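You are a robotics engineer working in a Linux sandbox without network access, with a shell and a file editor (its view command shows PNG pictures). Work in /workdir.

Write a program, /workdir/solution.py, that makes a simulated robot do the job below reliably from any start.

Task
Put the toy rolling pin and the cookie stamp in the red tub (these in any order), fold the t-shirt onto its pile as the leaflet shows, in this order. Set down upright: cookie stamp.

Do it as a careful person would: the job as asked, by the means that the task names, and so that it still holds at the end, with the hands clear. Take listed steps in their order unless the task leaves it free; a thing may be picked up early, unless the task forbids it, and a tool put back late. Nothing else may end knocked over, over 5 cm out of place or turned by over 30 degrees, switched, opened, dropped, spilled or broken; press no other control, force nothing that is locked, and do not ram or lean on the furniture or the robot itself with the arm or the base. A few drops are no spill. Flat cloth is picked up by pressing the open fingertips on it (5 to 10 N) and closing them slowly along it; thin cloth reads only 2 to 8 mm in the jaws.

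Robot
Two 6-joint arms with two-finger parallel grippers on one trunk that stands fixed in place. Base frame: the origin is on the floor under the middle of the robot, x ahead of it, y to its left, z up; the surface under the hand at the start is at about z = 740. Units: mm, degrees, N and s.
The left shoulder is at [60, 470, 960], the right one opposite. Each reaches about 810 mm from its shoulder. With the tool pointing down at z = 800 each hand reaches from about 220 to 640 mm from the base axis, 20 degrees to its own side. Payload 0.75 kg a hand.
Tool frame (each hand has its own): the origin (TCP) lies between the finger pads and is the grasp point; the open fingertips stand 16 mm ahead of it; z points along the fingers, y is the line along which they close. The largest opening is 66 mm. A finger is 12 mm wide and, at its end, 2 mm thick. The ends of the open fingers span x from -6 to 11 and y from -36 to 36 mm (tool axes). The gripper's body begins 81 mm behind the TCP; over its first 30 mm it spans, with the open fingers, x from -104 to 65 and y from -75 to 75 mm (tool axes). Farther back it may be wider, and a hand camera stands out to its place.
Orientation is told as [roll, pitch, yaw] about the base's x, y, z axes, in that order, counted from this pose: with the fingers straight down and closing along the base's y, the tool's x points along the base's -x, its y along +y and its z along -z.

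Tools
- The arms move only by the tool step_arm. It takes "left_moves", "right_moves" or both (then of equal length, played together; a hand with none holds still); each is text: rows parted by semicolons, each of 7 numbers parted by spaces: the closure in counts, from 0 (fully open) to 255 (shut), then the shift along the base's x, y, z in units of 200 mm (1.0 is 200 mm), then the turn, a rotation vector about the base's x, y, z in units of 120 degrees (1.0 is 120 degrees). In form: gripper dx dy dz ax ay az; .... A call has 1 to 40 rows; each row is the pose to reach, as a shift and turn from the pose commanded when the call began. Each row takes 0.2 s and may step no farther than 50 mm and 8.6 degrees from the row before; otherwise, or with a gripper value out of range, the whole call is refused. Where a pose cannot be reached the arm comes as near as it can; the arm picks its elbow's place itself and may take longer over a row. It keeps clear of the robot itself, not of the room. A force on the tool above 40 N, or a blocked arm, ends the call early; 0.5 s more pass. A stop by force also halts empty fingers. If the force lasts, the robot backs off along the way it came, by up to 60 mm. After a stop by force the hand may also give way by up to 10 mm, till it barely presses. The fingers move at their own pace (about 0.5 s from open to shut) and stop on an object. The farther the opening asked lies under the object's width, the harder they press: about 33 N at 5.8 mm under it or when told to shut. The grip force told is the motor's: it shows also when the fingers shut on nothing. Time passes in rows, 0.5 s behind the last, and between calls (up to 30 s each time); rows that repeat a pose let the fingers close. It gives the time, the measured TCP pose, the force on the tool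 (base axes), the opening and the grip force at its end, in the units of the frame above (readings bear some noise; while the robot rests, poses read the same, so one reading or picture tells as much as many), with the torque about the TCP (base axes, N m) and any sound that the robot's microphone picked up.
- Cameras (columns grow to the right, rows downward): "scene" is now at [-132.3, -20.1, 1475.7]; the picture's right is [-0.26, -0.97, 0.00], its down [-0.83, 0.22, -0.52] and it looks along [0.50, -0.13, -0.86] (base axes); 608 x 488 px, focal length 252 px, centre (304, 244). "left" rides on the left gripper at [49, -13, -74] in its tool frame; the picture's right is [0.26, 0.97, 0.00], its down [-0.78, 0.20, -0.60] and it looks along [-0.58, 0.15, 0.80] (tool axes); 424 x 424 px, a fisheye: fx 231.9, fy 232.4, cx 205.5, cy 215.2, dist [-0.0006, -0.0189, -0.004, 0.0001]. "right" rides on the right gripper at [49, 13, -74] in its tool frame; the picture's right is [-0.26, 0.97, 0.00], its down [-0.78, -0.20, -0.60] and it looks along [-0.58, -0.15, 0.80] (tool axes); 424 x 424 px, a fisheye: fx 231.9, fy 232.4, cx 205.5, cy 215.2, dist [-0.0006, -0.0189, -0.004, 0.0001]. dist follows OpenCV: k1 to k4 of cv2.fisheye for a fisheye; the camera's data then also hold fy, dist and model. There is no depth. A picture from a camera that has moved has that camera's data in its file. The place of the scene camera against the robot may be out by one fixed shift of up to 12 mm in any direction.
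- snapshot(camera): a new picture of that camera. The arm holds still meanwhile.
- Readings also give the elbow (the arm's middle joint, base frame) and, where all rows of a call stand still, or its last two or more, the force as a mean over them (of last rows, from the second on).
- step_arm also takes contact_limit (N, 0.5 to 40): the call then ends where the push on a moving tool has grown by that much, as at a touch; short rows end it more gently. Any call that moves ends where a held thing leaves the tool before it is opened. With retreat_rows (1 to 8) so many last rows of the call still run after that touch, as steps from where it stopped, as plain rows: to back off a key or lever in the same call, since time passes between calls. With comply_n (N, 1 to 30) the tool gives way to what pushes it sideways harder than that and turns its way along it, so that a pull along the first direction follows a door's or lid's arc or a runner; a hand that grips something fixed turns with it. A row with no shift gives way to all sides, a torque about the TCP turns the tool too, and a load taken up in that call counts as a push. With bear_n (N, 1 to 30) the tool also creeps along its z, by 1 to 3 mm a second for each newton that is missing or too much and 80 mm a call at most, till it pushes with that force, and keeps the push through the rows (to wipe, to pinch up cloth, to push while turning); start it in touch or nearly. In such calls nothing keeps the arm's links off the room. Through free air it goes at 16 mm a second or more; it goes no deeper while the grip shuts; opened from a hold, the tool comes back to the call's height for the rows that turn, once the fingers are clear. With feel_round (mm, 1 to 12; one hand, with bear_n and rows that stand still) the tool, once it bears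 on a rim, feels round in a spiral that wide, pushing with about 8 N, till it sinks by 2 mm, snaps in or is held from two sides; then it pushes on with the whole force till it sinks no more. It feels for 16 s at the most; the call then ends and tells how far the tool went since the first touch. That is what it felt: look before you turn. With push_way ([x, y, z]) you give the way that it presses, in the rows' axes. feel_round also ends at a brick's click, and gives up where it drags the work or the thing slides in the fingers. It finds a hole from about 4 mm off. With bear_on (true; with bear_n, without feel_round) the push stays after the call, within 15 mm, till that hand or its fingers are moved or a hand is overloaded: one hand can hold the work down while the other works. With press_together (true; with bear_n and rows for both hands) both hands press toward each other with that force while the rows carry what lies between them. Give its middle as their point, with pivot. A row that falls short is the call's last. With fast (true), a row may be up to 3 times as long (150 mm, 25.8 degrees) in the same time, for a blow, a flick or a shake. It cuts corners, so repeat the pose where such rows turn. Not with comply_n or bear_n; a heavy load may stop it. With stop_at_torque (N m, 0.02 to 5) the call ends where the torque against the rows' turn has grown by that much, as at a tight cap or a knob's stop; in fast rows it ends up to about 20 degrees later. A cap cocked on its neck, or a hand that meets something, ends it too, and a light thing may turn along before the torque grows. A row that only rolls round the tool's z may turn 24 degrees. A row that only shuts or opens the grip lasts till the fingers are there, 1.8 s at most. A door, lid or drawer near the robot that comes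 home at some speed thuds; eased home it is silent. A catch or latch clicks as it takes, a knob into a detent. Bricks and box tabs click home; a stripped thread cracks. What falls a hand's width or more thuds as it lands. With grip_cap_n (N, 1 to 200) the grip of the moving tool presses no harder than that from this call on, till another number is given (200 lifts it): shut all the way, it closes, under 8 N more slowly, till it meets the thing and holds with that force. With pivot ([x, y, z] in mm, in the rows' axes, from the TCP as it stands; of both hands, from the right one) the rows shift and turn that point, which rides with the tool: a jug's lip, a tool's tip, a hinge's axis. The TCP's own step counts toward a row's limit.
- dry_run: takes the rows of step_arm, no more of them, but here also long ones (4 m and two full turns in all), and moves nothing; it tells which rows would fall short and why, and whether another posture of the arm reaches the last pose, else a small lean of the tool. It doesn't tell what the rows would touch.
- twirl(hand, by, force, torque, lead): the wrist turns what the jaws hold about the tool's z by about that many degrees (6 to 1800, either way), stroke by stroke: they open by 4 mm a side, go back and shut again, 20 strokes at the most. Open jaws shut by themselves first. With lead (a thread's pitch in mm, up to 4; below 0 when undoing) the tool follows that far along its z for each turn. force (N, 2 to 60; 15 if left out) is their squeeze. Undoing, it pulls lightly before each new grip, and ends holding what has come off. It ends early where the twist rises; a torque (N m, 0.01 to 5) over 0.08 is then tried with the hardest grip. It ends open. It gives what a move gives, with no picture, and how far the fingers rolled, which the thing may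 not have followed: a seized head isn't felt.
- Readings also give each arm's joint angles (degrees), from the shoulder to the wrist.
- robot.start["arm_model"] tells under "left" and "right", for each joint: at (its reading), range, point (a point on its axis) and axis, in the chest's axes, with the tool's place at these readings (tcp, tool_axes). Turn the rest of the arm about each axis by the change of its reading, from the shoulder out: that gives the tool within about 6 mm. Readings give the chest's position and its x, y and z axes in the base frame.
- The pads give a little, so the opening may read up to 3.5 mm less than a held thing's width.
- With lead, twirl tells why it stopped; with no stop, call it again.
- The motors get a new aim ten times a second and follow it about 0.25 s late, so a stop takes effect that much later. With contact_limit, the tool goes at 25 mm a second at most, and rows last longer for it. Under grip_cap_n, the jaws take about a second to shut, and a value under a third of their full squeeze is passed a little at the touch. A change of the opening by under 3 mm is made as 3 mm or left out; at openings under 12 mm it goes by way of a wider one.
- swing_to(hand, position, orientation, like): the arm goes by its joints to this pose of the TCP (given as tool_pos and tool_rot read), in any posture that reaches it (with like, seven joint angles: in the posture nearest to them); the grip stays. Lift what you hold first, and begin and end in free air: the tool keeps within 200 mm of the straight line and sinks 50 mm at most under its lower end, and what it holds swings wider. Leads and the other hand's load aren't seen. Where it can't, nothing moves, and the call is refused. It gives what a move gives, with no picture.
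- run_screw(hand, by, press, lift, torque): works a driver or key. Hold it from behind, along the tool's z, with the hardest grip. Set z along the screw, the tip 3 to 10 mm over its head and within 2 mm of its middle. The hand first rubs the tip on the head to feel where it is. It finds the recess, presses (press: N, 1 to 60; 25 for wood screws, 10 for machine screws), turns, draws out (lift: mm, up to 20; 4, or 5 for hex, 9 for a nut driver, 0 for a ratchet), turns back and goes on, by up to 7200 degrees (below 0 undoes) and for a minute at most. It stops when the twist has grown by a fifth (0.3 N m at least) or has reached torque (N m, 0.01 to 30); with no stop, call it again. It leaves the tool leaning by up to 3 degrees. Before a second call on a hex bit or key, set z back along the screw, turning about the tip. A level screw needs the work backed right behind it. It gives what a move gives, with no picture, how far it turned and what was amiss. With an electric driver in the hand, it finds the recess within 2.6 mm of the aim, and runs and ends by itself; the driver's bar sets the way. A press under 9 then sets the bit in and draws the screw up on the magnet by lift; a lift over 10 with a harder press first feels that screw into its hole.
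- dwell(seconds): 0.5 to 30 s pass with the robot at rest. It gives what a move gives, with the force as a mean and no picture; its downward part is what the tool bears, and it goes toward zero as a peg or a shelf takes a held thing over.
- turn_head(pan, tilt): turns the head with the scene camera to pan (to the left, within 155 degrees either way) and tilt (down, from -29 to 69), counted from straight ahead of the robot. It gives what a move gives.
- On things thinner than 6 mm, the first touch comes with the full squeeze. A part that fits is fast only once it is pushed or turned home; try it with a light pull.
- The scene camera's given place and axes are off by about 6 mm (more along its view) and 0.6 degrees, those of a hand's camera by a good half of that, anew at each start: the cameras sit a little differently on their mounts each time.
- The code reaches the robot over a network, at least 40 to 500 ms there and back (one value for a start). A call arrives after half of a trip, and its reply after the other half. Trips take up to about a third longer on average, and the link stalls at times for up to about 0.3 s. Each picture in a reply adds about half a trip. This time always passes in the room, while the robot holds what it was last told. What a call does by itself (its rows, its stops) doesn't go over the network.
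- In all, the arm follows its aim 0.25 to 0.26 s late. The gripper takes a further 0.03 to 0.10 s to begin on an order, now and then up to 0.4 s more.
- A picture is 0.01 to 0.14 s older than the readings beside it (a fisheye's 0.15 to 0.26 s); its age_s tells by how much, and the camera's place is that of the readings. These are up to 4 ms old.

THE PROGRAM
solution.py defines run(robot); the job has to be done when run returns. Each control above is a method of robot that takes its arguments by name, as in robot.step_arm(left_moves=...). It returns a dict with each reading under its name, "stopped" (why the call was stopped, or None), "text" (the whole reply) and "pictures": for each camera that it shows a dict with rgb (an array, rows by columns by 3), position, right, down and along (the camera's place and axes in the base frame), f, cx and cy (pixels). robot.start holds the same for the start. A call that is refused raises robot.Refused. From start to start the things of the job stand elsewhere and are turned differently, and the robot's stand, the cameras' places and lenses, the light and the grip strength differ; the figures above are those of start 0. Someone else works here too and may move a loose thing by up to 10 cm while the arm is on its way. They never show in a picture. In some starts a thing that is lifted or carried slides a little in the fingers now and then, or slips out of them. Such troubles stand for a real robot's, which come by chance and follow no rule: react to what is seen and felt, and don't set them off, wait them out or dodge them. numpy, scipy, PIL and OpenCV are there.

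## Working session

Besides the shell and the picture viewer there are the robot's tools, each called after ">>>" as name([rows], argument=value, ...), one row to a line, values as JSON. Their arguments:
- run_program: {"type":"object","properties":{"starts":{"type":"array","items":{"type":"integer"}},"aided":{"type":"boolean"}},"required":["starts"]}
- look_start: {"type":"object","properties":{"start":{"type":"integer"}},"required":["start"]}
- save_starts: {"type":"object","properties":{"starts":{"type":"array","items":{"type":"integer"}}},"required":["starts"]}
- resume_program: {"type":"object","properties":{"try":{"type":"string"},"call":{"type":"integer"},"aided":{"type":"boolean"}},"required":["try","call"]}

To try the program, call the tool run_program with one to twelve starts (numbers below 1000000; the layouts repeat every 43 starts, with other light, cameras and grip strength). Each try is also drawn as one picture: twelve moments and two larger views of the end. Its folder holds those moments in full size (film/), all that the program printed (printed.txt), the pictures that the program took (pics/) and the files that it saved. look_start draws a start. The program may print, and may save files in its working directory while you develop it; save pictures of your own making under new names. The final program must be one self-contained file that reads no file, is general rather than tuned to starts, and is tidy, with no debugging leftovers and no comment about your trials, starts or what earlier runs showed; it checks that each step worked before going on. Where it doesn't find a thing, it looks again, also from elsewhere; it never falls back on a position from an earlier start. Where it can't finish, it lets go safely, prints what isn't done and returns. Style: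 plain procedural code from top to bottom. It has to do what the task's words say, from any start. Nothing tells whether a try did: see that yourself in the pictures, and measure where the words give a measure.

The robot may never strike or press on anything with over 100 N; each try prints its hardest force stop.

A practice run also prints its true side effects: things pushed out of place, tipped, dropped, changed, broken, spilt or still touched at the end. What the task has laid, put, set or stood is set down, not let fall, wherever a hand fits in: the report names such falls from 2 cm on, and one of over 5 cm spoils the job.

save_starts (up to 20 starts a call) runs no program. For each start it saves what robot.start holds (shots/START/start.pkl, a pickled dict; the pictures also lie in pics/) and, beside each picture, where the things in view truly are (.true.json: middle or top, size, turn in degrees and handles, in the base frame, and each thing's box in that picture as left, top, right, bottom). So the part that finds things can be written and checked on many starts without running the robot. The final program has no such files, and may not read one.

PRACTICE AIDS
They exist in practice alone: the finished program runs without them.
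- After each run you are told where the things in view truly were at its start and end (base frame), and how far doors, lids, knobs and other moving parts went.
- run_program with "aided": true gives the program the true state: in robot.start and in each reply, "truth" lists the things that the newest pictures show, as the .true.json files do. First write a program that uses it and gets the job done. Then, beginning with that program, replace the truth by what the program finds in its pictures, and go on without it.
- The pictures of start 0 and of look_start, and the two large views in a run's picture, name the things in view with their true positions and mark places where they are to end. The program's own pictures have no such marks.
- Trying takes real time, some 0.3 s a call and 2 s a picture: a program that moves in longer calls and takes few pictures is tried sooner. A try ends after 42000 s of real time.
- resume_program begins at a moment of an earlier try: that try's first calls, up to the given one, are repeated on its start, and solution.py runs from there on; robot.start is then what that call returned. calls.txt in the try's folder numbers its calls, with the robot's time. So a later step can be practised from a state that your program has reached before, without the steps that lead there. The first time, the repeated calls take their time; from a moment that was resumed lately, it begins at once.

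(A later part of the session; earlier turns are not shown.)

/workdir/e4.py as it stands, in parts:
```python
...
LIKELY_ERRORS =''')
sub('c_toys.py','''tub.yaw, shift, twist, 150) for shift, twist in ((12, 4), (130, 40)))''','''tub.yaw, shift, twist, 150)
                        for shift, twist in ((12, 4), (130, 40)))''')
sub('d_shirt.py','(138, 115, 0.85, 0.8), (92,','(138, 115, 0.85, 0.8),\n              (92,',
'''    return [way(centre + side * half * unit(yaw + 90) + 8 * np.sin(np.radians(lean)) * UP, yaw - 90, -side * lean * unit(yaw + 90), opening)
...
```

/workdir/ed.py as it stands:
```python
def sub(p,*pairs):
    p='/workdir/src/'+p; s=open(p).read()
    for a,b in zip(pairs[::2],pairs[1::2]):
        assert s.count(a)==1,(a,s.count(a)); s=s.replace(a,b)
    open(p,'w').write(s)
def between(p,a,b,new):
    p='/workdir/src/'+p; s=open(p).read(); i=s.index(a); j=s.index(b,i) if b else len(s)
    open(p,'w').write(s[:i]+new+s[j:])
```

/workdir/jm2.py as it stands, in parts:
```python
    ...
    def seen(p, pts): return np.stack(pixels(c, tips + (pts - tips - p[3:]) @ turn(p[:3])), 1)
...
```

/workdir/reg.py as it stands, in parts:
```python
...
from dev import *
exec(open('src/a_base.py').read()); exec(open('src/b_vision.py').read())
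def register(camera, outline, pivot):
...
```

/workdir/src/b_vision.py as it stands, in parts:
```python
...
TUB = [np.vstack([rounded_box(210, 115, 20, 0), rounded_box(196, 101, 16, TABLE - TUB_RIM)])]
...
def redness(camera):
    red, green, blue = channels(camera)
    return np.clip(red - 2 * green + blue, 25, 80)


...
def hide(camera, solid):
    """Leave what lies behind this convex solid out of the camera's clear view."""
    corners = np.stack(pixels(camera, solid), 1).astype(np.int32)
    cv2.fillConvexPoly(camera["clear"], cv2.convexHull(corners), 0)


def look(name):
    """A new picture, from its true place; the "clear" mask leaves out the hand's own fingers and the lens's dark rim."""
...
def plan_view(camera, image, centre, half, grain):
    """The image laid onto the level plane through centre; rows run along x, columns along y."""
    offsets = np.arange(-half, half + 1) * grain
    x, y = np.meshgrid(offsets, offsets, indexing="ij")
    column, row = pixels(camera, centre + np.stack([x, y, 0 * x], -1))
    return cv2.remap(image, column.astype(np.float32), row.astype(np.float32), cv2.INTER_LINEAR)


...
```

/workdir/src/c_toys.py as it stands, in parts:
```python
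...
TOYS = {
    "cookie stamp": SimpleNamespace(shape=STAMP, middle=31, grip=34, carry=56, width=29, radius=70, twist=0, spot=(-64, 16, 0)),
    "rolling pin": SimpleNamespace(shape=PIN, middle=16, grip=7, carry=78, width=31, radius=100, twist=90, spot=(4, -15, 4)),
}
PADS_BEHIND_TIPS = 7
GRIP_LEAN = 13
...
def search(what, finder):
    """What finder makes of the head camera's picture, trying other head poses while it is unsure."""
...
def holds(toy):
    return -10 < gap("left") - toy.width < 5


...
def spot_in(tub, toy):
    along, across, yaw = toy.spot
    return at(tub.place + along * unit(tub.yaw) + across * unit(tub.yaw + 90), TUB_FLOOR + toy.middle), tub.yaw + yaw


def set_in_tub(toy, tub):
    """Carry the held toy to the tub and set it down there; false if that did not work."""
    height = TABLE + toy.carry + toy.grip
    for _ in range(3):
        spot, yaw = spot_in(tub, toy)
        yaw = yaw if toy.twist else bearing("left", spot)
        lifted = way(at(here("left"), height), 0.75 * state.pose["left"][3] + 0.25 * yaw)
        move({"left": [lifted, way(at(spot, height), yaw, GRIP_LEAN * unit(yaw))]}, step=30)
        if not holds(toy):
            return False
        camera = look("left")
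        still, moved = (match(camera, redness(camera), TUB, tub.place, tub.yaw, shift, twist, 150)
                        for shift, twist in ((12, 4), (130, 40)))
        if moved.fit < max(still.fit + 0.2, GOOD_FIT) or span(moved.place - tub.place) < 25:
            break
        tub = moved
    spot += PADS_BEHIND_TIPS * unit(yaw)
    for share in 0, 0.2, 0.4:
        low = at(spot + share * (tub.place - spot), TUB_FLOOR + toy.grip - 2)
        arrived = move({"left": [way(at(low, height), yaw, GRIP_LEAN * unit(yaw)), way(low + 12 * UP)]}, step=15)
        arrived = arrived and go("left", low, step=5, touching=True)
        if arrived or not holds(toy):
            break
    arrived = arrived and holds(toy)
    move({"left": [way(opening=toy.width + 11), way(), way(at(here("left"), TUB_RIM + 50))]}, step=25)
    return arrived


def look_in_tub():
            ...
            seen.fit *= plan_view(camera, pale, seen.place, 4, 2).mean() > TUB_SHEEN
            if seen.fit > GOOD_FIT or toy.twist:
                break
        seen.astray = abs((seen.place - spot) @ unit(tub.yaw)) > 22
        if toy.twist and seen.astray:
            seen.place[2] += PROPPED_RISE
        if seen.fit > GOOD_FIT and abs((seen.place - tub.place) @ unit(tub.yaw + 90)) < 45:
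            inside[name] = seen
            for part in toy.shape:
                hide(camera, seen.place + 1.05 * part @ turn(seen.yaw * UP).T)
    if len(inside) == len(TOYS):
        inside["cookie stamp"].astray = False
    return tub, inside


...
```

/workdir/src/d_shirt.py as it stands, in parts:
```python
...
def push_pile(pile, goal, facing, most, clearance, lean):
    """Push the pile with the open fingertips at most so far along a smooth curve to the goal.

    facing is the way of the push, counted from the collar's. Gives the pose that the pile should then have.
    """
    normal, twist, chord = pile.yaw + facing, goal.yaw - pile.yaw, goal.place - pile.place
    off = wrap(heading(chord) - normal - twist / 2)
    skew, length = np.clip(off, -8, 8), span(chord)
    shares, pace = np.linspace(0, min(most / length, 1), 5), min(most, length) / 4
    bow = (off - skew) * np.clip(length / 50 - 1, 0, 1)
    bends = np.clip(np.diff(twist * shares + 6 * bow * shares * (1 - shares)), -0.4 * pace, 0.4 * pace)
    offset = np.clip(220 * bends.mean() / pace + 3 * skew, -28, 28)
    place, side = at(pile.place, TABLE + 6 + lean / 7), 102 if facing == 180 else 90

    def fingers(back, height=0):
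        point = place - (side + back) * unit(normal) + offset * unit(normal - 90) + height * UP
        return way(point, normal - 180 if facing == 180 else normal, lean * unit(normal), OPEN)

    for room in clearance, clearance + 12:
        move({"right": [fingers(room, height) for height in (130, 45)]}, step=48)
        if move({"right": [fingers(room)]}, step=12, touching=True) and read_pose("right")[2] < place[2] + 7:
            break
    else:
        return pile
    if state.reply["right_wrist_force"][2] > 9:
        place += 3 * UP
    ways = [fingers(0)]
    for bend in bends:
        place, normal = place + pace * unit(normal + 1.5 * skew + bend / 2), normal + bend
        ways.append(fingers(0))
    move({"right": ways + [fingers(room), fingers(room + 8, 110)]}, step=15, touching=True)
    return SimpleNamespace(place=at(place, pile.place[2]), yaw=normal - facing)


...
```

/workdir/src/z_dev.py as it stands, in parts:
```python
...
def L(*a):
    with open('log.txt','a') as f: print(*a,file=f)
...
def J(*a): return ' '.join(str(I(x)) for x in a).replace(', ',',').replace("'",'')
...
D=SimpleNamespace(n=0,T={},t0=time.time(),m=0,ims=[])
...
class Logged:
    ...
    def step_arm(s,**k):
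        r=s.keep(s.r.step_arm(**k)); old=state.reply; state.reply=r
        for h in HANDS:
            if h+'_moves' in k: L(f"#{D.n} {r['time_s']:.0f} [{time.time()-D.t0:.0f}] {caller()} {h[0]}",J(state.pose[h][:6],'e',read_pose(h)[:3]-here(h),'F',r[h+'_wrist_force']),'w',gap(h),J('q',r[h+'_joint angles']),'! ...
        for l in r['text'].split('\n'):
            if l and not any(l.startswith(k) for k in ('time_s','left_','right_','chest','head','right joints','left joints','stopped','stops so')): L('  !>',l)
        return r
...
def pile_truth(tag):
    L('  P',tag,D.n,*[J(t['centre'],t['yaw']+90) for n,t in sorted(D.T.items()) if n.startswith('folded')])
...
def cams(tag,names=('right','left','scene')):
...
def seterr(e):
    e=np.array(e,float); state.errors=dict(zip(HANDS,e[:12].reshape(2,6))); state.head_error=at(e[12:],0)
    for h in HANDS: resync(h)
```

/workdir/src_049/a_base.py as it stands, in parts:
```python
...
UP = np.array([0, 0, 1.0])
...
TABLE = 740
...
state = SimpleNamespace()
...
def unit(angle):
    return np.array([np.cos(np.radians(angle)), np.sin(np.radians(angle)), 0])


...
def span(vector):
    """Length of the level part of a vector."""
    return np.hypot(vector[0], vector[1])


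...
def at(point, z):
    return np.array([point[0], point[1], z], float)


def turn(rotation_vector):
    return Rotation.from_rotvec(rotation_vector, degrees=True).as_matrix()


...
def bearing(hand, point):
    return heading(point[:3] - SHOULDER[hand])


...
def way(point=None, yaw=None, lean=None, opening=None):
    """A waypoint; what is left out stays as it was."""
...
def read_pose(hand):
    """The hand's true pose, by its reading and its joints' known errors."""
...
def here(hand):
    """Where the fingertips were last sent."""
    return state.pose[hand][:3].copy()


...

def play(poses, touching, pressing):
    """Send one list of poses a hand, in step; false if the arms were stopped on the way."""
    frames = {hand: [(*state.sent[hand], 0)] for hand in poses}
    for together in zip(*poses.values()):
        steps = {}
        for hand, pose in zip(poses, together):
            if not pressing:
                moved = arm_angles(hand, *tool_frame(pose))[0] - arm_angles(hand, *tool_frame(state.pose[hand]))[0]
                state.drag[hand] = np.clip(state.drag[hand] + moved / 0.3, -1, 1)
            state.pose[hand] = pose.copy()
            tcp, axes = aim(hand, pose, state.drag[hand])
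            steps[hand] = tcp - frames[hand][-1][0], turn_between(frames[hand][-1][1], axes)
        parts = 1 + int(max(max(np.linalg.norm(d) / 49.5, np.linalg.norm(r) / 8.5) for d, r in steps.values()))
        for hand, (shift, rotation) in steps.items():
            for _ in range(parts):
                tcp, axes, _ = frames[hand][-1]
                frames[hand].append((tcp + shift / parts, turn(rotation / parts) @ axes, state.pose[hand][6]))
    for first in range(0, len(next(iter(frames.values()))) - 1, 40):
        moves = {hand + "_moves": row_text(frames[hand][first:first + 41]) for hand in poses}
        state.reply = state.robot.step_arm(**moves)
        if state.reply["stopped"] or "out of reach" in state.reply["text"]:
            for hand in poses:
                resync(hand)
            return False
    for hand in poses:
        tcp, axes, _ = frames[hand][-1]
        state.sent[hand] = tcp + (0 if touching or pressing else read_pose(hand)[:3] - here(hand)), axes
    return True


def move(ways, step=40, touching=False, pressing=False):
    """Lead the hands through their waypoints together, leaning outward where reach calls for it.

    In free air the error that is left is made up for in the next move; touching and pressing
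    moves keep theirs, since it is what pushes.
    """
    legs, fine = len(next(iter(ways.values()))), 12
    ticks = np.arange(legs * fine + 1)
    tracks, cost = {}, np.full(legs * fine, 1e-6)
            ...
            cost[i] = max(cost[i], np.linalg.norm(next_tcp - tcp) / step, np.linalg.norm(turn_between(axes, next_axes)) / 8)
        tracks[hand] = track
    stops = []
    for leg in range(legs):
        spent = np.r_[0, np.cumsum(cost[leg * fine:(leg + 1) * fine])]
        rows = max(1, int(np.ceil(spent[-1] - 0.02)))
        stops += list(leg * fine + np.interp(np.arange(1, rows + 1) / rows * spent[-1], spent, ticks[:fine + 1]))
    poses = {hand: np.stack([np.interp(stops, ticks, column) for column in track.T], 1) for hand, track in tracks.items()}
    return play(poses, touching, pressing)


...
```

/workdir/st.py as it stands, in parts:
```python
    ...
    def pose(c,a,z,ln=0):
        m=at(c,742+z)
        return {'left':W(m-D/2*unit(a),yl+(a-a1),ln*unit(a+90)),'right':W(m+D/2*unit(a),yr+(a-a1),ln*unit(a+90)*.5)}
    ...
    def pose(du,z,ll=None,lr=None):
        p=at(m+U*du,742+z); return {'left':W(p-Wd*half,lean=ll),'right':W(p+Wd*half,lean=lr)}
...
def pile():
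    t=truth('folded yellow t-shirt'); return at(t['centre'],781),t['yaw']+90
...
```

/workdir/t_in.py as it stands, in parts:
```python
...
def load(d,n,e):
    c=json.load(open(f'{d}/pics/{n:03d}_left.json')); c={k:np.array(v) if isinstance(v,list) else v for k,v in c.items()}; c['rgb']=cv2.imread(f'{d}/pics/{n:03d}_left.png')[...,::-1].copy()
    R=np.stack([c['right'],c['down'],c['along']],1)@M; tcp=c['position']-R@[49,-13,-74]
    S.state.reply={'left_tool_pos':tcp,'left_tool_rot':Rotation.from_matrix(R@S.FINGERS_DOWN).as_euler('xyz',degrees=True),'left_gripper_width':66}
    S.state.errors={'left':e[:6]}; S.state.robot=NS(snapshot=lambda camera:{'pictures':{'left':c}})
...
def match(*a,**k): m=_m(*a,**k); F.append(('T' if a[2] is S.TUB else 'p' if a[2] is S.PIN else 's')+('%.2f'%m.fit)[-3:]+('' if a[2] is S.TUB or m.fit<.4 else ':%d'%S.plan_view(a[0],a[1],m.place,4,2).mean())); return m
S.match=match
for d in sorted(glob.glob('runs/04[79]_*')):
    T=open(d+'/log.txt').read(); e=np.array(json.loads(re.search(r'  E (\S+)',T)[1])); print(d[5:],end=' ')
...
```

View /workdir/v/c.png

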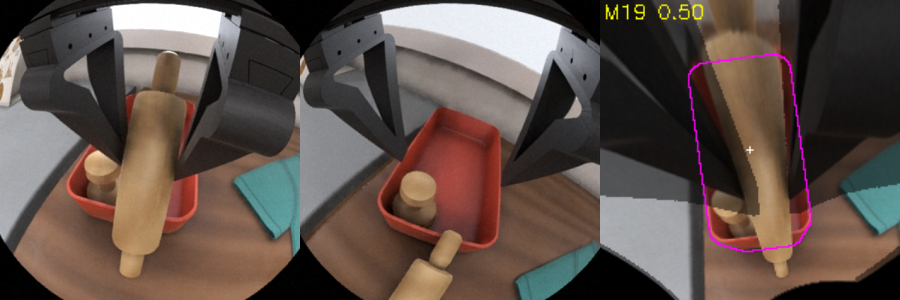

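```bash
cd /workdir && cat > pv.py <<'E'
import cv2,numpy as np,glob,json,sys,re,solution as S
rows=[]
for d in sys.argv[1:]:
    d='runs/'+d; ns=sorted(f for f in glob.glob(d+'/pics/*.png') if '/000_' not in f); cs=[int(l.split()[0]) for l in open(d+'/calls.txt') if 'snapshot' in l]
    T=open(d+'/log.txt').read(); T=T[re.search(r'  G u',T).start():]; t=[]
    for n,x,y,a,f in re.findall(r'M\d+ #(\d+) \S+ \[(-?\d+),(-?\d+),795\] (-?\d+).*fit (\S+)',T):
        p=ns[cs.index(int(n))]; c={k:np.array(v) if isinstance(v,list) else v for k,v in json.load(open(p[:-3]+'json')).items()}; im=cv2.imread(p)
        v=np.stack([S.plan_view(c,np.ascontiguousarray(im[...,k]),np.array([float(x),float(y)+30,765]),125,1.4) for k in range(3)],-1)[::-1,::-1].copy(); cv2.putText(v,f'{n} {x},{y} {a} {f}',(2,12),0,.45,(0,255,255),1); t.append(v)
    rows.append(np.hstack((t+[t[0]*0]*5)[:5]))
cv2.imwrite('v/c.png',np.vstack(rows))
E
python3 pv.py 050_start18 050_start25; sed -n '/  B [0-9]/,$p' runs/050_start18/log.txt | grep -E 'push_pile' | sed -E 's/push_pile<steer_pile//; s/ \[[0-9]+\] / /' | cut -c1-130 | sed -n 1,9p; for d in runs/050_* runs/049_* runs/047_*; do grep -hE ' P (work|back)' $d/log.txt | sed -E 's/.* P (\w)\w+ [0-9]+ \[(.*),(.*),750\] (\S+) \[(.*),(.*),770\] (\S+)/\2 \3 \5 \6/' | awk '{printf "%d,%d ",$3-$1,$4-$2}'; echo -n '| '; done
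```

```text
#112 235  r [342,-123,795,-71,10,-28] e [0,-4,-2] F [1,2,2] w 65.5 q [61,43,0,77,-21,80,142] 
#113 237  r [342,-123,750,-71,10,-28] e [-1,-1,-3] F [-4,-7,3] w 65.5 q [61,49,0,75,-21,77,143] 
#114 242  r [391,-216,860,-78,6,-29] e [3,2,0] F [0,0,-3] w 65.5 q [49,31,0,85,-23,82,137] 
#117 249  r [387,-217,795,-81,5,-30] e [0,0,2] F [1,1,2] w 65.5 q [49,37,0,88,-22,75,142] 
#118 251  r [387,-217,750,-81,5,-30] e [-2,-2,-3] F [-3,-3,3] w 65.5 q [49,43,0,88,-23,70,144] 
#119 256  r [420,-315,860,-85,3,-30] e [0,1,-1] F [0,0,-5] w 65.5 q [37,24,0,96,-25,75,135] 
#122 263  r [392,-295,795,-89,0,-30] e [-2,-1,1] F [1,2,2] w 65.5 q [40,31,0,100,-23,69,144] 
#123 265  r [392,-295,750,-89,0,-30] e [-1,-1,4] F [-11,-6,14] w 64.8 q [41,37,0,99,-24,65,147] 
#124 270  r [405,-367,863,-86,2,-30] e [3,0,-1] F [-1,-1,-4] w 65.5 q [32,18,0,106,-27,70,133] 
-5,-1 -6,3 | -8,-2 -7,-1 | -6,0 -8,2 | -8,-2 -8,-39 | -3,2 -4,-1 | -7,-1 -3,4 | -7,-3 -5,2 | | -7,-3 -7,-1 | -8,-3 -4,5 | -7,-2 -1,4 | -8,-3 -5,5 | -6,-2 -5,0 | -8,-4 0,7 | -6,-1 -4,5 | -4,-1 -5,-3 | -7,-2 -7,0 | -5,0 -5,1 | -5,0 -6,3 | -5,-1 -4,3 | -7,-2 -6,-1 | -7,-3 -3,2 | -3,1 -4,0 | -3,0 -6,-1 | | -5,1 -5,4 | -7,-3 -2,6 | -7,-2 -4,5 | -7,-3 -5,5 | -4,1 -1,5 | 
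```

View /workdir/v/c.png

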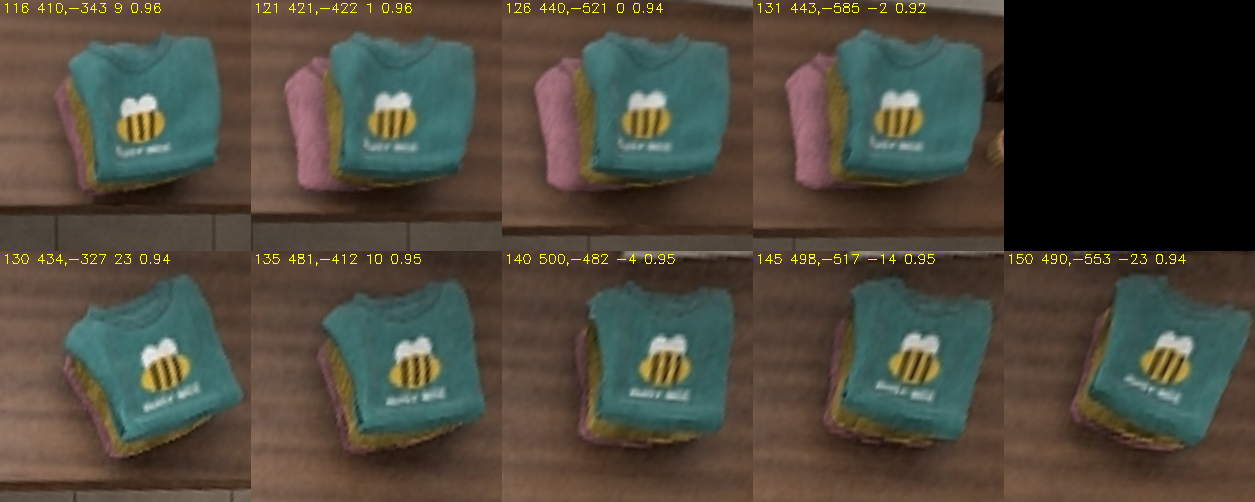

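```bash
cd /workdir && grep -E '^  B ' runs/050_start18/log.txt; for d in runs/050_*; do echo -n "${d#runs/050_start}: "; grep -E 'pinch<(take_sh|fold_onto).* r \[' $d/log.txt | grep -vE 'w [45][0-9]\.' | sed -E 's/.* r \[[-0-9]+,[-0-9]+,([0-9]+),.* e \[[-0-9]+,[-0-9]+,([-0-9]+)\] F \[[-0-9]+,[-0-9]+,([-0-9]+)\].*/\1 \2 \3/' | awk '{printf "%d(%d) ",$1+$2,$3}'; done; echo; E=$(grep -E '^  B ' runs/050_start18/log.txt | awk '{print $3}'); cat > job_push.txt <<EOF
seterr($E)
def trial(z):
    n=-81.; p=np.array([387,-217,z]); f=lambda d,h=0,a=0:way(p+d*unit(n)+h*UP,n+a,30*unit(n+a),66)
    move({'right':[f(0,130),f(0,45)]},step=48); move({'right':[f(0)]},step=12,touching=True)
    for d in (38,65,92,120,146):
        move({'right':[f(d,0,-4*(d-38)/108)]},step=15,touching=True); look('scene'); pile_truth('d%d'%d)
        if d in(38,92): cams(str(d),('right',))
EOF
mkdir -p q; (cat job_push.txt; echo 'trial(750.3)') > q/a
```

```text
  B 96 [-0.78,-0.12,0.26,2.57,0.27,-1.07,-0.13,-0.91,-0.03,-0.67,0.66,-2.35,-9.22,-11.62]
10: 744(4) 742(8) 14: 745(5) 744(7) 15: 745(4) 743(8) 18: 739(2) 738(6) 20: 745(9) 747(7) 22: 746(4) 747(7) 746(11) 25: 741(4) 741(7) 27: 28: 743(8) 744(8) 29: 748(4) 746(8) 6: 744(3) 744(5) 743(5) 8: 751(6) 748(8) 
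```

>>> resume_program(try="050_start18", call=116, aided=true)

```text
start 18: the program ran to its end; ended at 258 s after 14 calls; force stops 0; side effects: kid pile was pushed out of place; kid pile was pushed out of place; kid pile is still touched; kid pile is still touched; picture: runs/051_start18/film.png
truly, at the start (base frame, mm): toy rolling pin middle [367.0, 173.0, 756.0], turned -107.0 degrees; kid tub top [555.0, 160.0, 744.0], turned -90.0 degrees; cookie stamp middle [426.0, -8.0, 771.0], turned -118.0 degrees; teal t-shirt middle [555.0, -190.0, 742.0], its own corners (two of the hem, then the upper outer ends) [[337.0, -57.0, 742.0], [364.0, -357.0, 743.0], [676.0, -410.0, 743.0], [636.0, 49.0, 743.0]], the middle of its top edge [734.0, -174.0, 742.0], 100% lying open; red tub middle [555.0, 160.0, 762.0], turned -90.0 degrees; folded yellow t-shirt middle [441.0, -553.0, 770.0], turned -91.0 degrees; folded pink t-shirt middle [447.0, -548.0, 750.0], turned -94.0 degrees
truly, at the end (base frame, mm): toy rolling pin middle [555.0, 143.0, 760.0], turned 5.0 degrees; kid tub top [556.0, 156.0, 744.0], turned -90.0 degrees; cookie stamp middle [495.0, 174.0, 775.0], turned -99.0 degrees; teal t-shirt middle [417.0, -453.0, 795.0], its own corners (two of the hem, then the upper outer ends) [[506.0, -437.0, 791.0], [494.0, -485.0, 791.0], [483.0, -473.0, 799.0], [470.0, -490.0, 807.0]], the middle of its top edge [516.0, -439.0, 786.0], 28% lying open; folded pink t-shirt middle [430.0, -385.0, 750.0], turned -81.0 degrees; folded yellow t-shirt middle [429.0, -445.0, 770.0], turned -87.0 degrees; hexagon cake middle [395.0, 560.0, 758.0], turned -90.0 degrees; hexagon cake middle [395.0, 650.0, 758.0], turned -90.0 degrees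; birthday candle middle [524.0, 670.0, 775.0], turned -90.0 degrees; low wooden block middle [500.0, 670.0, 753.0], turned -90.0 degrees; jam tart middle [415.0, -765.0, 750.0], turned -90.0 degrees; chocolate brownie middle [505.0, -765.0, 751.0], turned -95.0 degrees; t-shirt leaflet middle [719.0, -663.0, 873.0], turned -97.0 degrees
truly, parts that move: white pastry box inner wall turns from 90 (shut) to 0 (open) degrees: 0 at the start, 0 to 0 on the way, 0 at the end; white pastry box wall top turns from 90 (shut) to 0 (open) degrees: -0 at the start, -0 to -0 on the way, -0 at the end; white pastry box front wall turns from 90 (shut) to 0 (open) degrees: -0 at the start, -0 to -0 on the way, -0 at the end
```

```bash
cd /workdir && grep -E '^#|  P ' runs/051_start18/log.txt | sed -E 's/ q \[[^]]*\]//; s/ \[[0-9]+\] / /; s/trial\S*//' | cut -c1-100; for d in runs/049_* runs/047_*; do echo -n "${d#runs/*_start}: "; grep -E 'pinch<(take_sh|fold_onto).* r \[' $d/log.txt | grep -vE 'w [45][0-9]\.' | sed -E 's/.* r \[[-0-9]+,[-0-9]+,([0-9]+),[-0-9]+,([-0-9]+),([-0-9]+).* e \[[-0-9]+,[-0-9]+,([-0-9]+)\] F \[[-0-9]+,[-0-9]+,([-0-9]+)\].*/\1 \4 \5/' | awk '{printf "%d(%d) ",$1+$2,$3}'; done; echo; grep -E '(pinch|press)<.* r \[' runs/050_start18/log.txt runs/050_start8/log.txt | sed -E 's/ q \[[^]]*\]//; s/.*log.txt://'
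```

```text
#1 249  r [387,-217,795,-81,5,-30] e [1,-2,-2] F [1,1,2] w 65.5 
#2 250  r [387,-217,750,-81,5,-30] e [-2,-1,-3] F [-6,-6,3] w 65.5 
#3 252  r [393,-255,750,-81,5,-30] e [1,3,1] F [5,7,-3] w 65.8 
  P d38 4 [421,-331,750] 11 [414,-341,770] 8
#6 254  r [397,-281,750,-82,4,-30] e [2,5,4] F [4,8,-2] w 65.8 
  P d65 7 [424,-351,750] 9 [416,-361,770] 6
#8 255  r [401,-308,750,-83,4,-30] e [3,8,7] F [4,9,4] w 65.5 
  P d92 9 [427,-368,750] 9 [421,-386,770] 5
#11 257  r [406,-336,750,-84,3,-30] e [5,8,9] F [4,9,6] w 65.8 
  P d120 12 [429,-380,750] 10 [426,-414,770] 4
#13 258  r [410,-361,750,-85,3,-30] e [6,3,9] F [5,4,6] w 65.5 
  P d146 14 [430,-385,750] 9 [429,-445,770] 3
12: 739(4) 738(7) 16: 741(5) 742(7) 17: 741(6) 742(5) 19: 744(7) 744(7) 2: 742(2) 740(9) 23: 745(6) 742(7) 24: 743(6) 741(8) 4: 748(1) 744(8) 744(8) 5: 745(4) 742(8) 7: 742(3) 741(6) 0: 742(10) 1: 744(7) 11: 13: 751(7) 21: 745(8) 26: 741(7) 3: 745(8) 9: 747(7) 
#63 118 [416] press<pinch r [594,-65,741,19,29,10] e [0,0,3] F [-10,-9,3] w 38.8 
#64 121 [473] pinch<take_shoulder r [594,-65,736,19,29,10] e [2,3,3] F [-4,-2,2] w 3.5 
#101 211 [814] press<pinch r [449,-79,742,-103,5,19] e [0,-1,-2] F [-6,-5,4] w 44.1 
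#102 214 [873] pinch<fold_onto_pile r [449,-79,736,-103,5,19] e [3,2,2] F [-2,-2,6] w 6.3 
#57 98 [315] press<pinch r [610,-39,742,38,29,23] e [4,5,10] F [-8,-7,4] w 39.0 
#58 101 [367] pinch<take_shoulder r [610,-39,739,38,29,23] e [7,8,12] F [3,2,6] w 3.2 
#99 202 [869] press<pinch r [447,-79,742,-104,5,19] e [2,0,7] F [-6,-5,9] w 43.8 
#100 204 [930] pinch<fold_onto_pile r [447,-79,744,-104,5,19] e [6,1,4] F [-2,-3,8] w 7.7 
```

```bash
cd /workdir && sed -i "/cams/d" job_push.txt; (cat job_push.txt; echo 'trial(748)') > q/a; (cat job_push.txt; echo 'trial(744)') > q/b; (cat job_push.txt; echo 'trial(739)') > q/c
```

```text
(no output)
```

>>> resume_program(try="050_start18", call=116, aided=true)

```text
start 18: the program ran to its end; ended at 258 s after 12 calls; force stops 0; side effects: kid pile was pushed out of place; kid pile is still touched; kid pile is still touched; picture: runs/052_start18/film.png
truly, at the start (base frame, mm): toy rolling pin middle [367.0, 173.0, 756.0], turned -107.0 degrees; kid tub top [555.0, 160.0, 744.0], turned -90.0 degrees; cookie stamp middle [426.0, -8.0, 771.0], turned -118.0 degrees; teal t-shirt middle [555.0, -190.0, 742.0], its own corners (two of the hem, then the upper outer ends) [[337.0, -57.0, 742.0], [364.0, -357.0, 743.0], [676.0, -410.0, 743.0], [636.0, 49.0, 743.0]], the middle of its top edge [734.0, -174.0, 742.0], 100% lying open; red tub middle [555.0, 160.0, 762.0], turned -90.0 degrees; folded yellow t-shirt middle [441.0, -553.0, 770.0], turned -91.0 degrees; folded pink t-shirt middle [447.0, -548.0, 750.0], turned -94.0 degrees
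truly, at the end (base frame, mm): toy rolling pin middle [555.0, 143.0, 760.0], turned 5.0 degrees; kid tub top [556.0, 156.0, 744.0], turned -90.0 degrees; cookie stamp middle [495.0, 174.0, 775.0], turned -99.0 degrees; teal t-shirt middle [419.0, -444.0, 795.0], its own corners (two of the hem, then the upper outer ends) [[508.0, -429.0, 791.0], [496.0, -477.0, 791.0], [486.0, -465.0, 799.0], [473.0, -482.0, 807.0]], the middle of its top edge [518.0, -431.0, 786.0], 28% lying open; folded pink t-shirt middle [437.0, -415.0, 750.0], turned -80.0 degrees; folded yellow t-shirt middle [432.0, -436.0, 770.0], turned -87.0 degrees; hexagon cake middle [395.0, 560.0, 758.0], turned -90.0 degrees; hexagon cake middle [395.0, 650.0, 758.0], turned -90.0 degrees; low wooden block middle [500.0, 670.0, 753.0], turned -90.0 degrees; jam tart middle [415.0, -765.0, 750.0], turned -90.0 degrees; chocolate brownie middle [505.0, -765.0, 751.0], turned -95.0 degrees; t-shirt leaflet middle [719.0, -663.0, 873.0], turned -97.0 degrees
```

>>> resume_program(try="050_start18", call=116, aided=true)

```text
start 18: the program ran to its end; ended at 258 s after 12 calls; force stops 0; side effects: kid pile was pushed out of place; kid pile is still touched; picture: runs/053_start18/film.png
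truly, at the start (base frame, mm): toy rolling pin middle [367.0, 173.0, 756.0], turned -107.0 degrees; kid tub top [555.0, 160.0, 744.0], turned -90.0 degrees; cookie stamp middle [426.0, -8.0, 771.0], turned -118.0 degrees; teal t-shirt middle [555.0, -190.0, 742.0], its own corners (two of the hem, then the upper outer ends) [[337.0, -57.0, 742.0], [364.0, -357.0, 743.0], [676.0, -410.0, 743.0], [636.0, 49.0, 743.0]], the middle of its top edge [734.0, -174.0, 742.0], 100% lying open; red tub middle [555.0, 160.0, 762.0], turned -90.0 degrees; folded yellow t-shirt middle [441.0, -553.0, 770.0], turned -91.0 degrees; folded pink t-shirt middle [447.0, -548.0, 750.0], turned -94.0 degrees
truly, at the end (base frame, mm): toy rolling pin middle [555.0, 143.0, 760.0], turned 5.0 degrees; kid tub top [556.0, 156.0, 744.0], turned -90.0 degrees; cookie stamp middle [495.0, 174.0, 775.0], turned -99.0 degrees; teal t-shirt middle [419.0, -452.0, 795.0], its own corners (two of the hem, then the upper outer ends) [[508.0, -441.0, 791.0], [494.0, -488.0, 791.0], [484.0, -475.0, 799.0], [470.0, -492.0, 807.0]], the middle of its top edge [518.0, -443.0, 786.0], 29% lying open; folded pink t-shirt middle [440.0, -439.0, 750.0], turned -86.0 degrees; folded yellow t-shirt middle [432.0, -446.0, 770.0], turned -89.0 degrees; hexagon cake middle [395.0, 560.0, 758.0], turned -90.0 degrees; hexagon cake middle [395.0, 650.0, 758.0], turned -90.0 degrees; low wooden block middle [500.0, 670.0, 753.0], turned -90.0 degrees; jam tart middle [415.0, -765.0, 750.0], turned -90.0 degrees; chocolate brownie middle [505.0, -765.0, 751.0], turned -95.0 degrees; t-shirt leaflet middle [719.0, -663.0, 873.0], turned -97.0 degrees
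```

>>> resume_program(try="050_start18", call=116, aided=true)

```text
start 18: the program ran to its end; ended at 258 s after 12 calls; force stops 0; side effects: kid pile was pushed out of place; kid pile is still touched; picture: runs/054_start18/film.png
truly, at the start (base frame, mm): toy rolling pin middle [367.0, 173.0, 756.0], turned -107.0 degrees; kid tub top [555.0, 160.0, 744.0], turned -90.0 degrees; cookie stamp middle [426.0, -8.0, 771.0], turned -118.0 degrees; teal t-shirt middle [555.0, -190.0, 742.0], its own corners (two of the hem, then the upper outer ends) [[337.0, -57.0, 742.0], [364.0, -357.0, 743.0], [676.0, -410.0, 743.0], [636.0, 49.0, 743.0]], the middle of its top edge [734.0, -174.0, 742.0], 100% lying open; red tub middle [555.0, 160.0, 762.0], turned -90.0 degrees; folded yellow t-shirt middle [441.0, -553.0, 770.0], turned -91.0 degrees; folded pink t-shirt middle [447.0, -548.0, 750.0], turned -94.0 degrees
truly, at the end (base frame, mm): toy rolling pin middle [555.0, 143.0, 760.0], turned 5.0 degrees; kid tub top [556.0, 156.0, 744.0], turned -90.0 degrees; cookie stamp middle [495.0, 174.0, 775.0], turned -99.0 degrees; teal t-shirt middle [416.0, -456.0, 795.0], its own corners (two of the hem, then the upper outer ends) [[506.0, -447.0, 791.0], [491.0, -494.0, 791.0], [481.0, -481.0, 799.0], [467.0, -497.0, 807.0]], the middle of its top edge [516.0, -449.0, 786.0], 28% lying open; folded pink t-shirt middle [438.0, -444.0, 750.0], turned -88.0 degrees; folded yellow t-shirt middle [429.0, -451.0, 770.0], turned -90.0 degrees; hexagon cake middle [395.0, 560.0, 758.0], turned -90.0 degrees; hexagon cake middle [395.0, 650.0, 758.0], turned -90.0 degrees; low wooden block middle [500.0, 670.0, 753.0], turned -90.0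 degrees; chocolate brownie middle [505.0, -765.0, 751.0], turned -95.0 degrees; t-shirt leaflet middle [719.0, -663.0, 873.0], turned -97.0 degrees
```

```bash
cd /workdir && cat > pl.sh <<'E'
for d in runs/$1; do grep -E '^#|  P d1[4-9]|TROUB' $d/log.txt | sed -E 's/ q \[[^]]*\]//; s/^#.* r \[[-0-9]+,[-0-9]+,([0-9]+),.*\] e /\1 /; s/ w \S+//' | sed 1d | tr '\n' ' '; echo; done
E
sh pl.sh '05[234]_*'
```

```text
748 [-2,-2,-2] F [-6,-6,3]  748 [0,3,0] F [5,7,-3]  748 [1,4,4] F [5,6,-2]  748 [2,6,5] F [5,8,1]  748 [4,9,9] F [4,9,4]  748 [6,11,11] F [4,10,8]    P d146 12 [437,-415,750] 10 [432,-436,770] 3 
744 [-2,-1,-2] F [-5,-6,3]  744 [0,2,-1] F [5,7,-4]  744 [1,3,2] F [5,6,-3]  744 [1,4,1] F [5,7,-2]  744 [2,4,2] F [5,6,-2]  744 [2,5,3] F [4,6,1]    P d146 12 [440,-439,750] 4 [432,-446,770] 1 
739 [0,0,-1] F [-6,-6,4]  739 [0,2,0] F [5,7,-4]  739 [1,2,1] F [5,5,-4]  739 [1,3,0] F [6,6,-4]  739 [1,2,0] F [5,6,-4]  739 [1,2,0] F [6,5,-5]    P d146 12 [438,-444,750] 2 [429,-451,770] 0 
```

```bash
cd /workdir && cat > e5.py <<'E'
from ed import *
sub('a_base.py','def play(poses, touching, pressing):','def play(poses, touching, pressing, limits):',
'state.robot.step_arm(**moves)','state.robot.step_arm(**moves, **limits)',
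'def move(ways, step=40, touching=False, pressing=False):','def move(ways, step=40, touching=False, pressing=False, **limits):',
'return play(poses, touching, pressing)','return play(poses, touching, pressing, limits)')
sub('d_shirt.py','at(pile.place, TABLE + 6 + lean / 7), 102','at(pile.place, TABLE + 10), 102',
'''    facing is the way of the push, counted from the collar's. Gives the pose that the pile should then have.
''','''    The fingers feel for the table first and stay just over it, or they would ride up the lowest shirt.
    facing is the way of the push, counted from the collar's. Gives the pose that the pile should then have.
''')
between('d_shirt.py','''        move({"right": [fingers(room, height) for''','''    for bend in bends:''','''        move({"right": [fingers(room, height) for height in (130, 45)]}, step=48)
        move({"right": [fingers(room, -14)]}, step=5, touching=True, contact_limit=8)
        felt = read_pose("right")[2]
        if felt < place[2] + 5:
            break
    else:
        return pile
    place[2] = min(felt + 2, place[2])
    ways = [fingers(room), fingers(0)]
''')
sub('c_toys.py','''def set_in_tub(toy, tub):
''','''def hide_toy(camera, toy, place, yaw):
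    for part in toy.shape:
        hide(camera, place + 1.05 * part @ turn(yaw * UP).T)


def set_in_tub(toy, tub):
''','''            for part in toy.shape:
                hide(camera, seen.place + 1.05 * part @ turn(seen.yaw * UP).T)
''','''            hide_toy(camera, toy, seen.place, seen.yaw)
''')
E
python3 e5.py && ./mk.sh final && cat > t_held.py <<'E'
import re,glob,json,numpy as np
src=open('t_in.py').read(); exec(src[:src.index('S.move=')])
for d in sorted(glob.glob('runs/04[79]_*')+glob.glob('runs/050_*')):
    T=open(d+'/log.txt').read(); e=np.array(json.loads(re.search(r'  E (\S+)',T)[1])); out=[]
    ns=sorted(int(f.split('/')[-1][:3]) for f in glob.glob(d+'/pics/*.png') if '/000_' not in f); cs=[int(l.split()[0]) for l in open(d+'/calls.txt') if 'snapshot' in l]
    for p,w,n,x,y,a,dx,dy in re.findall(r'set_in_tub\S* l (\S+) e.* w (\S+) .*\n  M\d+ #(\d+) <genexpr>\S* \[(-?\d+),(-?\d+),785\] (-?\d+) d \[(-?\d+),(-?\d+)\]',T):
        p=np.array(json.loads(p),float); toy=S.TOYS['rolling pin' if p[2]==825 else 'cookie stamp']
        if not toy.twist: continue
        load(d,ns[cs.index(int(n))],e); S.state.reply['left_gripper_width']=float(w); c=S.look('left'); t=np.array([int(x)-int(dx),int(y)-int(dy),785.])
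        S.hide_toy(c,toy,p[:3]-7*S.unit(p[3])+(toy.middle-toy.grip)*S.UP,p[3])
        s,m=(S.match(c,S.redness(c),S.TUB,t,float(a),sh,tw,150) for sh,tw in((12,4),(130,40)))
        out.append('%.2f %.2f d%d'%(s.fit,m.fit,S.span(m.place-t)))
    print(d[5:].replace('_start','_'),*out,end=' | ')
E
python3 t_held.py; ./mk.sh; E=$(grep -E '^  E ' runs/050_start27/log.txt | awk '{print $2}'); cat > q/a <<EOF
seterr($E); state.pose['left'][6]=0
c=look('scene'); 
for sh,tw in((12,4),(130,40)): match(c,redness(c),TUB,np.array([556,161,785.]),-1,sh,tw,150)
EOF
```

```text
047_0 0.93 0.93 d3 | 047_1 0.93 0.93 d7 | 047_11 | 047_13 0.88 0.89 d68 | 047_21 0.93 0.93 d3 | 047_26 0.92 0.92 d2 | 047_3 0.94 0.94 d2 | 047_9 0.93 0.93 d4 | 049_12 0.91 0.91 d2 | 049_16 0.93 0.93 d18 | 049_17 0.94 0.94 d1 | 049_19 0.91 0.92 d65 | 049_2 0.91 0.91 d1 | 049_23 0.90 0.90 d7 | 049_24 0.85 0.85 d18 | 049_4 0.88 0.88 d3 | 049_5 0.89 0.89 d18 | 049_7 0.93 0.93 d12 | 050_10 0.90 0.90 d10 | 050_14 0.93 0.92 d27 | 050_15 0.88 0.86 d78 | 050_18 0.86 0.84 d7 | 050_20 0.94 0.94 d27 | 050_22 0.91 0.91 d16 | 050_25 0.91 0.91 d17 | 050_27 0.36 0.68 d87 0.00 0.00 d14 | 050_28 0.93 0.91 d23 | 050_29 0.93 0.93 d22 | 050_6 0.94 0.94 d2 | 050_8 0.93 0.93 d2 | 
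```

>>> resume_program(try="050_start27", call=38, aided=true)

```text
start 27: the program ran to its end; ended at 66 s after 1 calls; force stops 0; side effects: kid tub was pushed out of place; kid pin is still touched; picture: runs/055_start27/film.png
truly, at the start (base frame, mm): toy rolling pin middle [357.0, 127.0, 756.0], turned -95.0 degrees; kid tub top [555.0, 160.0, 744.0], turned -90.0 degrees; cookie stamp middle [508.0, 2.0, 771.0], turned -89.0 degrees; teal t-shirt middle [555.0, -189.0, 742.0], its own corners (two of the hem, then the upper outer ends) [[337.0, -57.0, 742.0], [364.0, -357.0, 743.0], [676.0, -410.0, 743.0], [635.0, 49.0, 743.0]], the middle of its top edge [734.0, -174.0, 742.0], 100% lying open; red tub middle [555.0, 160.0, 762.0], turned -90.0 degrees
truly, at the end (base frame, mm): toy rolling pin middle [547.0, 148.0, 820.0], turned 5.0 degrees; kid tub top [640.0, 175.0, 744.0], turned -84.0 degrees; cookie stamp middle [565.0, 193.0, 775.0], turned -69.0 degrees; teal t-shirt middle [555.0, -189.0, 742.0], its own corners (two of the hem, then the upper outer ends) [[337.0, -57.0, 742.0], [364.0, -357.0, 743.0], [676.0, -410.0, 743.0], [635.0, 49.0, 743.0]], the middle of its top edge [734.0, -174.0, 742.0], 100% lying open; red tub middle [640.0, 175.0, 762.0], turned -84.0 degrees; jam tart middle [415.0, -765.0, 750.0], turned -90.0 degrees; folded yellow t-shirt middle [538.0, -572.0, 770.0], turned -64.0 degrees; chocolate brownie middle [505.0, -765.0, 751.0], turned -95.0 degrees; folded pink t-shirt middle [540.0, -562.0, 750.0], turned -67.0 degrees; honey bun middle [415.0, -850.0, 752.0], turned -90.0 degrees; cake square middle [505.0, -850.0, 752.0], turned -86.0 degrees; white pastry box inner wall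 middle [490.0, -951.0, 741.0], turned to 0.0 degrees (shut 90.0, open 0.0); hexagon cake middle [395.0, 560.0, 758.0], turned -90.0 degrees
truly, parts that move: white pastry box inner wall turns from 90 (shut) to 0 (open) degrees: 0 at the start, 0 to 0 on the way, 0 at the end
```

```bash
cd /workdir && grep '  M' runs/055_start27/log.txt; python3 -c "
import cv2;cv2.imwrite('v/c.png',cv2.imread('runs/055_start27/matches.png')[:,:402])"
```

```text
  M1 #1  [560,165,785] 5 d [4,4] fit 0.46
  M2 #1  [638,172,785] 6 d [82,11] fit 0.53
```

View /workdir/v/c.png

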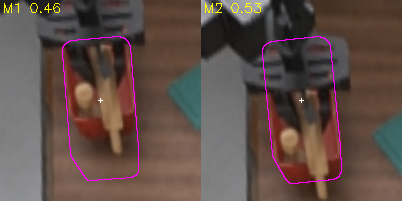

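```bash
cd /workdir && cat > e6.py <<'E'
from ed import *
between('c_toys.py','def set_in_tub(toy, tub):','    spot += PADS_BEHIND_TIPS','''def carry_to_tub(toy, tub):
    """Bring the held toy over its spot, following the tub if that has been moved. Gives the tub as last seen."""
    height = TABLE + toy.carry + toy.grip
    for _ in range(4):
        spot, yaw = spot_in(tub, toy)
        yaw = yaw if toy.twist else bearing("left", spot)
        lifted = way(at(here("left"), height), 0.75 * state.pose["left"][3] + 0.25 * yaw)
        move({"left": [lifted, way(at(spot, height), yaw, GRIP_LEAN * unit(yaw))]}, step=30)
        if not holds(toy):
            break
        camera = look("left")
        hide_toy(camera, toy, here("left") - PADS_BEHIND_TIPS * unit(yaw) + (toy.middle - toy.grip) * UP, yaw)
        still, moved = (match(camera, redness(camera), TUB, tub.place, tub.yaw, shift, twist, 150)
                        for shift, twist in ((12, 4), (130, 40)))
        if moved.fit < max(still.fit + 0.1, 0.4):
            break
        tub = moved
    return tub


def set_in_tub(toy, tub):
    """Carry the held toy to the tub and set it down there; false if that did not work."""
    tub = carry_to_tub(toy, tub)
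    if not holds(toy):
        return False
    spot, yaw, height = spot_in(tub, toy)[0], state.pose["left"][3], here("left")[2]
''')
E
python3 e6.py && ./mk.sh && grep -E 'set_in_tub' runs/050_start8/log.txt | cut -c1-90 | sed -n '1p;7,8p'; E=$(grep -E '^  E ' runs/050_start8/log.txt | awk '{print $2}'); cat > job_tub.txt <<EOF
seterr($E); state.pose['left'][6]=0
def trial(name):
    toy=TOYS[name]; true=np.array([508,208,785.]); rng=np.random.default_rng(1)
    for r,a in [(100,a) for a in range(0,360,30)]+[(50,a) for a in range(0,360,45)]+[(30,0),(30,180),(30,90),(30,270)]:
        m=D.n; t=carry_to_tub(toy,SimpleNamespace(place=true-r*unit(a),yaw=rng.uniform(-15,15)*r/100))
        L('  R',J(r,a,(t.place-true)[:2],t.yaw,(D.n-m)/2))
EOF
(cat job_tub.txt; echo "trial('rolling pin')") > q/a
```

```text
#23 42 [39] set_in_tub<put_toys_in_tub l [443,231,830,-32,11,-7] e [1,-1,-1] F [6,-4,-2] w
#38 67 [63] set_in_tub<put_toys_in_tub l [510,200,825,3,13,1] e [0,1,-2] F [-8,5,0] w 30.4
  M18 #39 <genexpr><set_in_tub [507,218,785] 0 d [1,2] fit 0.78
```

>>> resume_program(try="050_start8", call=38, aided=true)

```text
start 8: the program ran to its end; ended at 147 s after 80 calls; force stops 0; side effects: kid pin is still touched; picture: runs/056_start8/film.png
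truly, at the start (base frame, mm): toy rolling pin middle [320.0, 84.0, 756.0], turned -79.0 degrees; kid tub top [505.0, 210.0, 744.0], turned -90.0 degrees; cookie stamp middle [463.0, 95.0, 771.0], turned -94.0 degrees; teal t-shirt middle [505.0, -140.0, 742.0], its own corners (two of the hem, then the upper outer ends) [[287.0, -7.0, 742.0], [314.0, -307.0, 743.0], [626.0, -360.0, 743.0], [586.0, 99.0, 743.0]], the middle of its top edge [684.0, -124.0, 742.0], 100% lying open; red tub middle [505.0, 210.0, 762.0], turned -90.0 degrees
truly, at the end (base frame, mm): toy rolling pin middle [500.0, 217.0, 837.0], turned 8.0 degrees; kid tub top [505.0, 210.0, 744.0], turned -90.0 degrees; cookie stamp middle [438.0, 226.0, 775.0], turned -83.0 degrees; teal t-shirt middle [505.0, -140.0, 742.0], its own corners (two of the hem, then the upper outer ends) [[287.0, -7.0, 742.0], [314.0, -307.0, 743.0], [626.0, -360.0, 743.0], [586.0, 99.0, 743.0]], the middle of its top edge [684.0, -124.0, 742.0], 100% lying open; red tub middle [505.0, 210.0, 762.0], turned -90.0 degrees; jam tart middle [365.0, -715.0, 750.0], turned -90.0 degrees; folded yellow t-shirt middle [461.0, -554.0, 770.0], turned -100.0 degrees; folded pink t-shirt middle [465.0, -550.0, 750.0], turned -103.0 degrees; chocolate brownie middle [455.0, -715.0, 751.0], turned -95.0 degrees; honey bun middle [365.0, -800.0, 752.0], turned -90.0 degrees; cake square middle [455.0, -800.0, 752.0], turned -86.0 degrees; white pastry box inner wall middle [440.0, -902.0, 741.0], turned to 0.0 degrees (shut 90.0, open 0.0); white pastry box right front ear middle [334.0, -956.0, 741.0], turned to -0.0 degrees (shut 90.0, open 0.0); white pastry box wall top middle [440.0, -929.0, 741.0], turned to -0.0 degrees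 (shut 90.0, open 0.0); hexagon cake middle [345.0, 610.0, 758.0], turned -90.0 degrees
truly, parts that move: white pastry box inner wall turns from 90 (shut) to 0 (open) degrees: 0 at the start, 0 to 0 on the way, 0 at the end; white pastry box right front ear turns from 90 (shut) to 0 (open) degrees: -0 at the start, -0 to -0 on the way, -0 at the end; white pastry box wall top turns from 90 (shut) to 0 (open) degrees: -0 at the start, -0 to -0 on the way, -0 at the end; white pastry box front wall turns from 90 (shut) to 0 (open) degrees: -0 at the start, -0 to -0 on the way, -0 at the end
```

```bash
cd /workdir && grep -E '  R|TROUB|!!' runs/056_start8/log.txt | tr '\n' ';'
```

```text
        L('  R',J(r,a,(t.place-true)[:2],t.yaw,(D.n-m)/2));  R 100 0 [-2,8] -1 2;  R 100 30 [-3,4] -1 2;  R 100 60 [0,7] -2 2;  R 100 90 [2,9] 2 2;  R 100 120 [73,7] -3 2;  R 100 150 [-2,8] -1 2;  R 100 180 [2,8] 0 2;  R 100 210 [2,10] -1 2;  R 100 240 [50,87] 1 1;  R 100 270 [56,8] -3 2;  R 100 300 [-50,87] 8 1;  R 100 330 [-87,50] 1 1;  R 50 0 [0,8] 0 2;  R 50 45 [0,7] 0 2;  R 50 90 [57,5] -2 2;  R 50 135 [66,8] 0 2;  R 50 180 [50,0] -5 1;  R 50 225 [35,35] -1 1;  R 50 270 [-2,9] 0 3;  R 50 315 [1,9] 0 2;  R 30 0 [-30,0] 2 1;  R 30 180 [30,0] -2 1;  R 30 90 [0,-30] 0 1;  R 30 270 [0,30] 4 1;
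```

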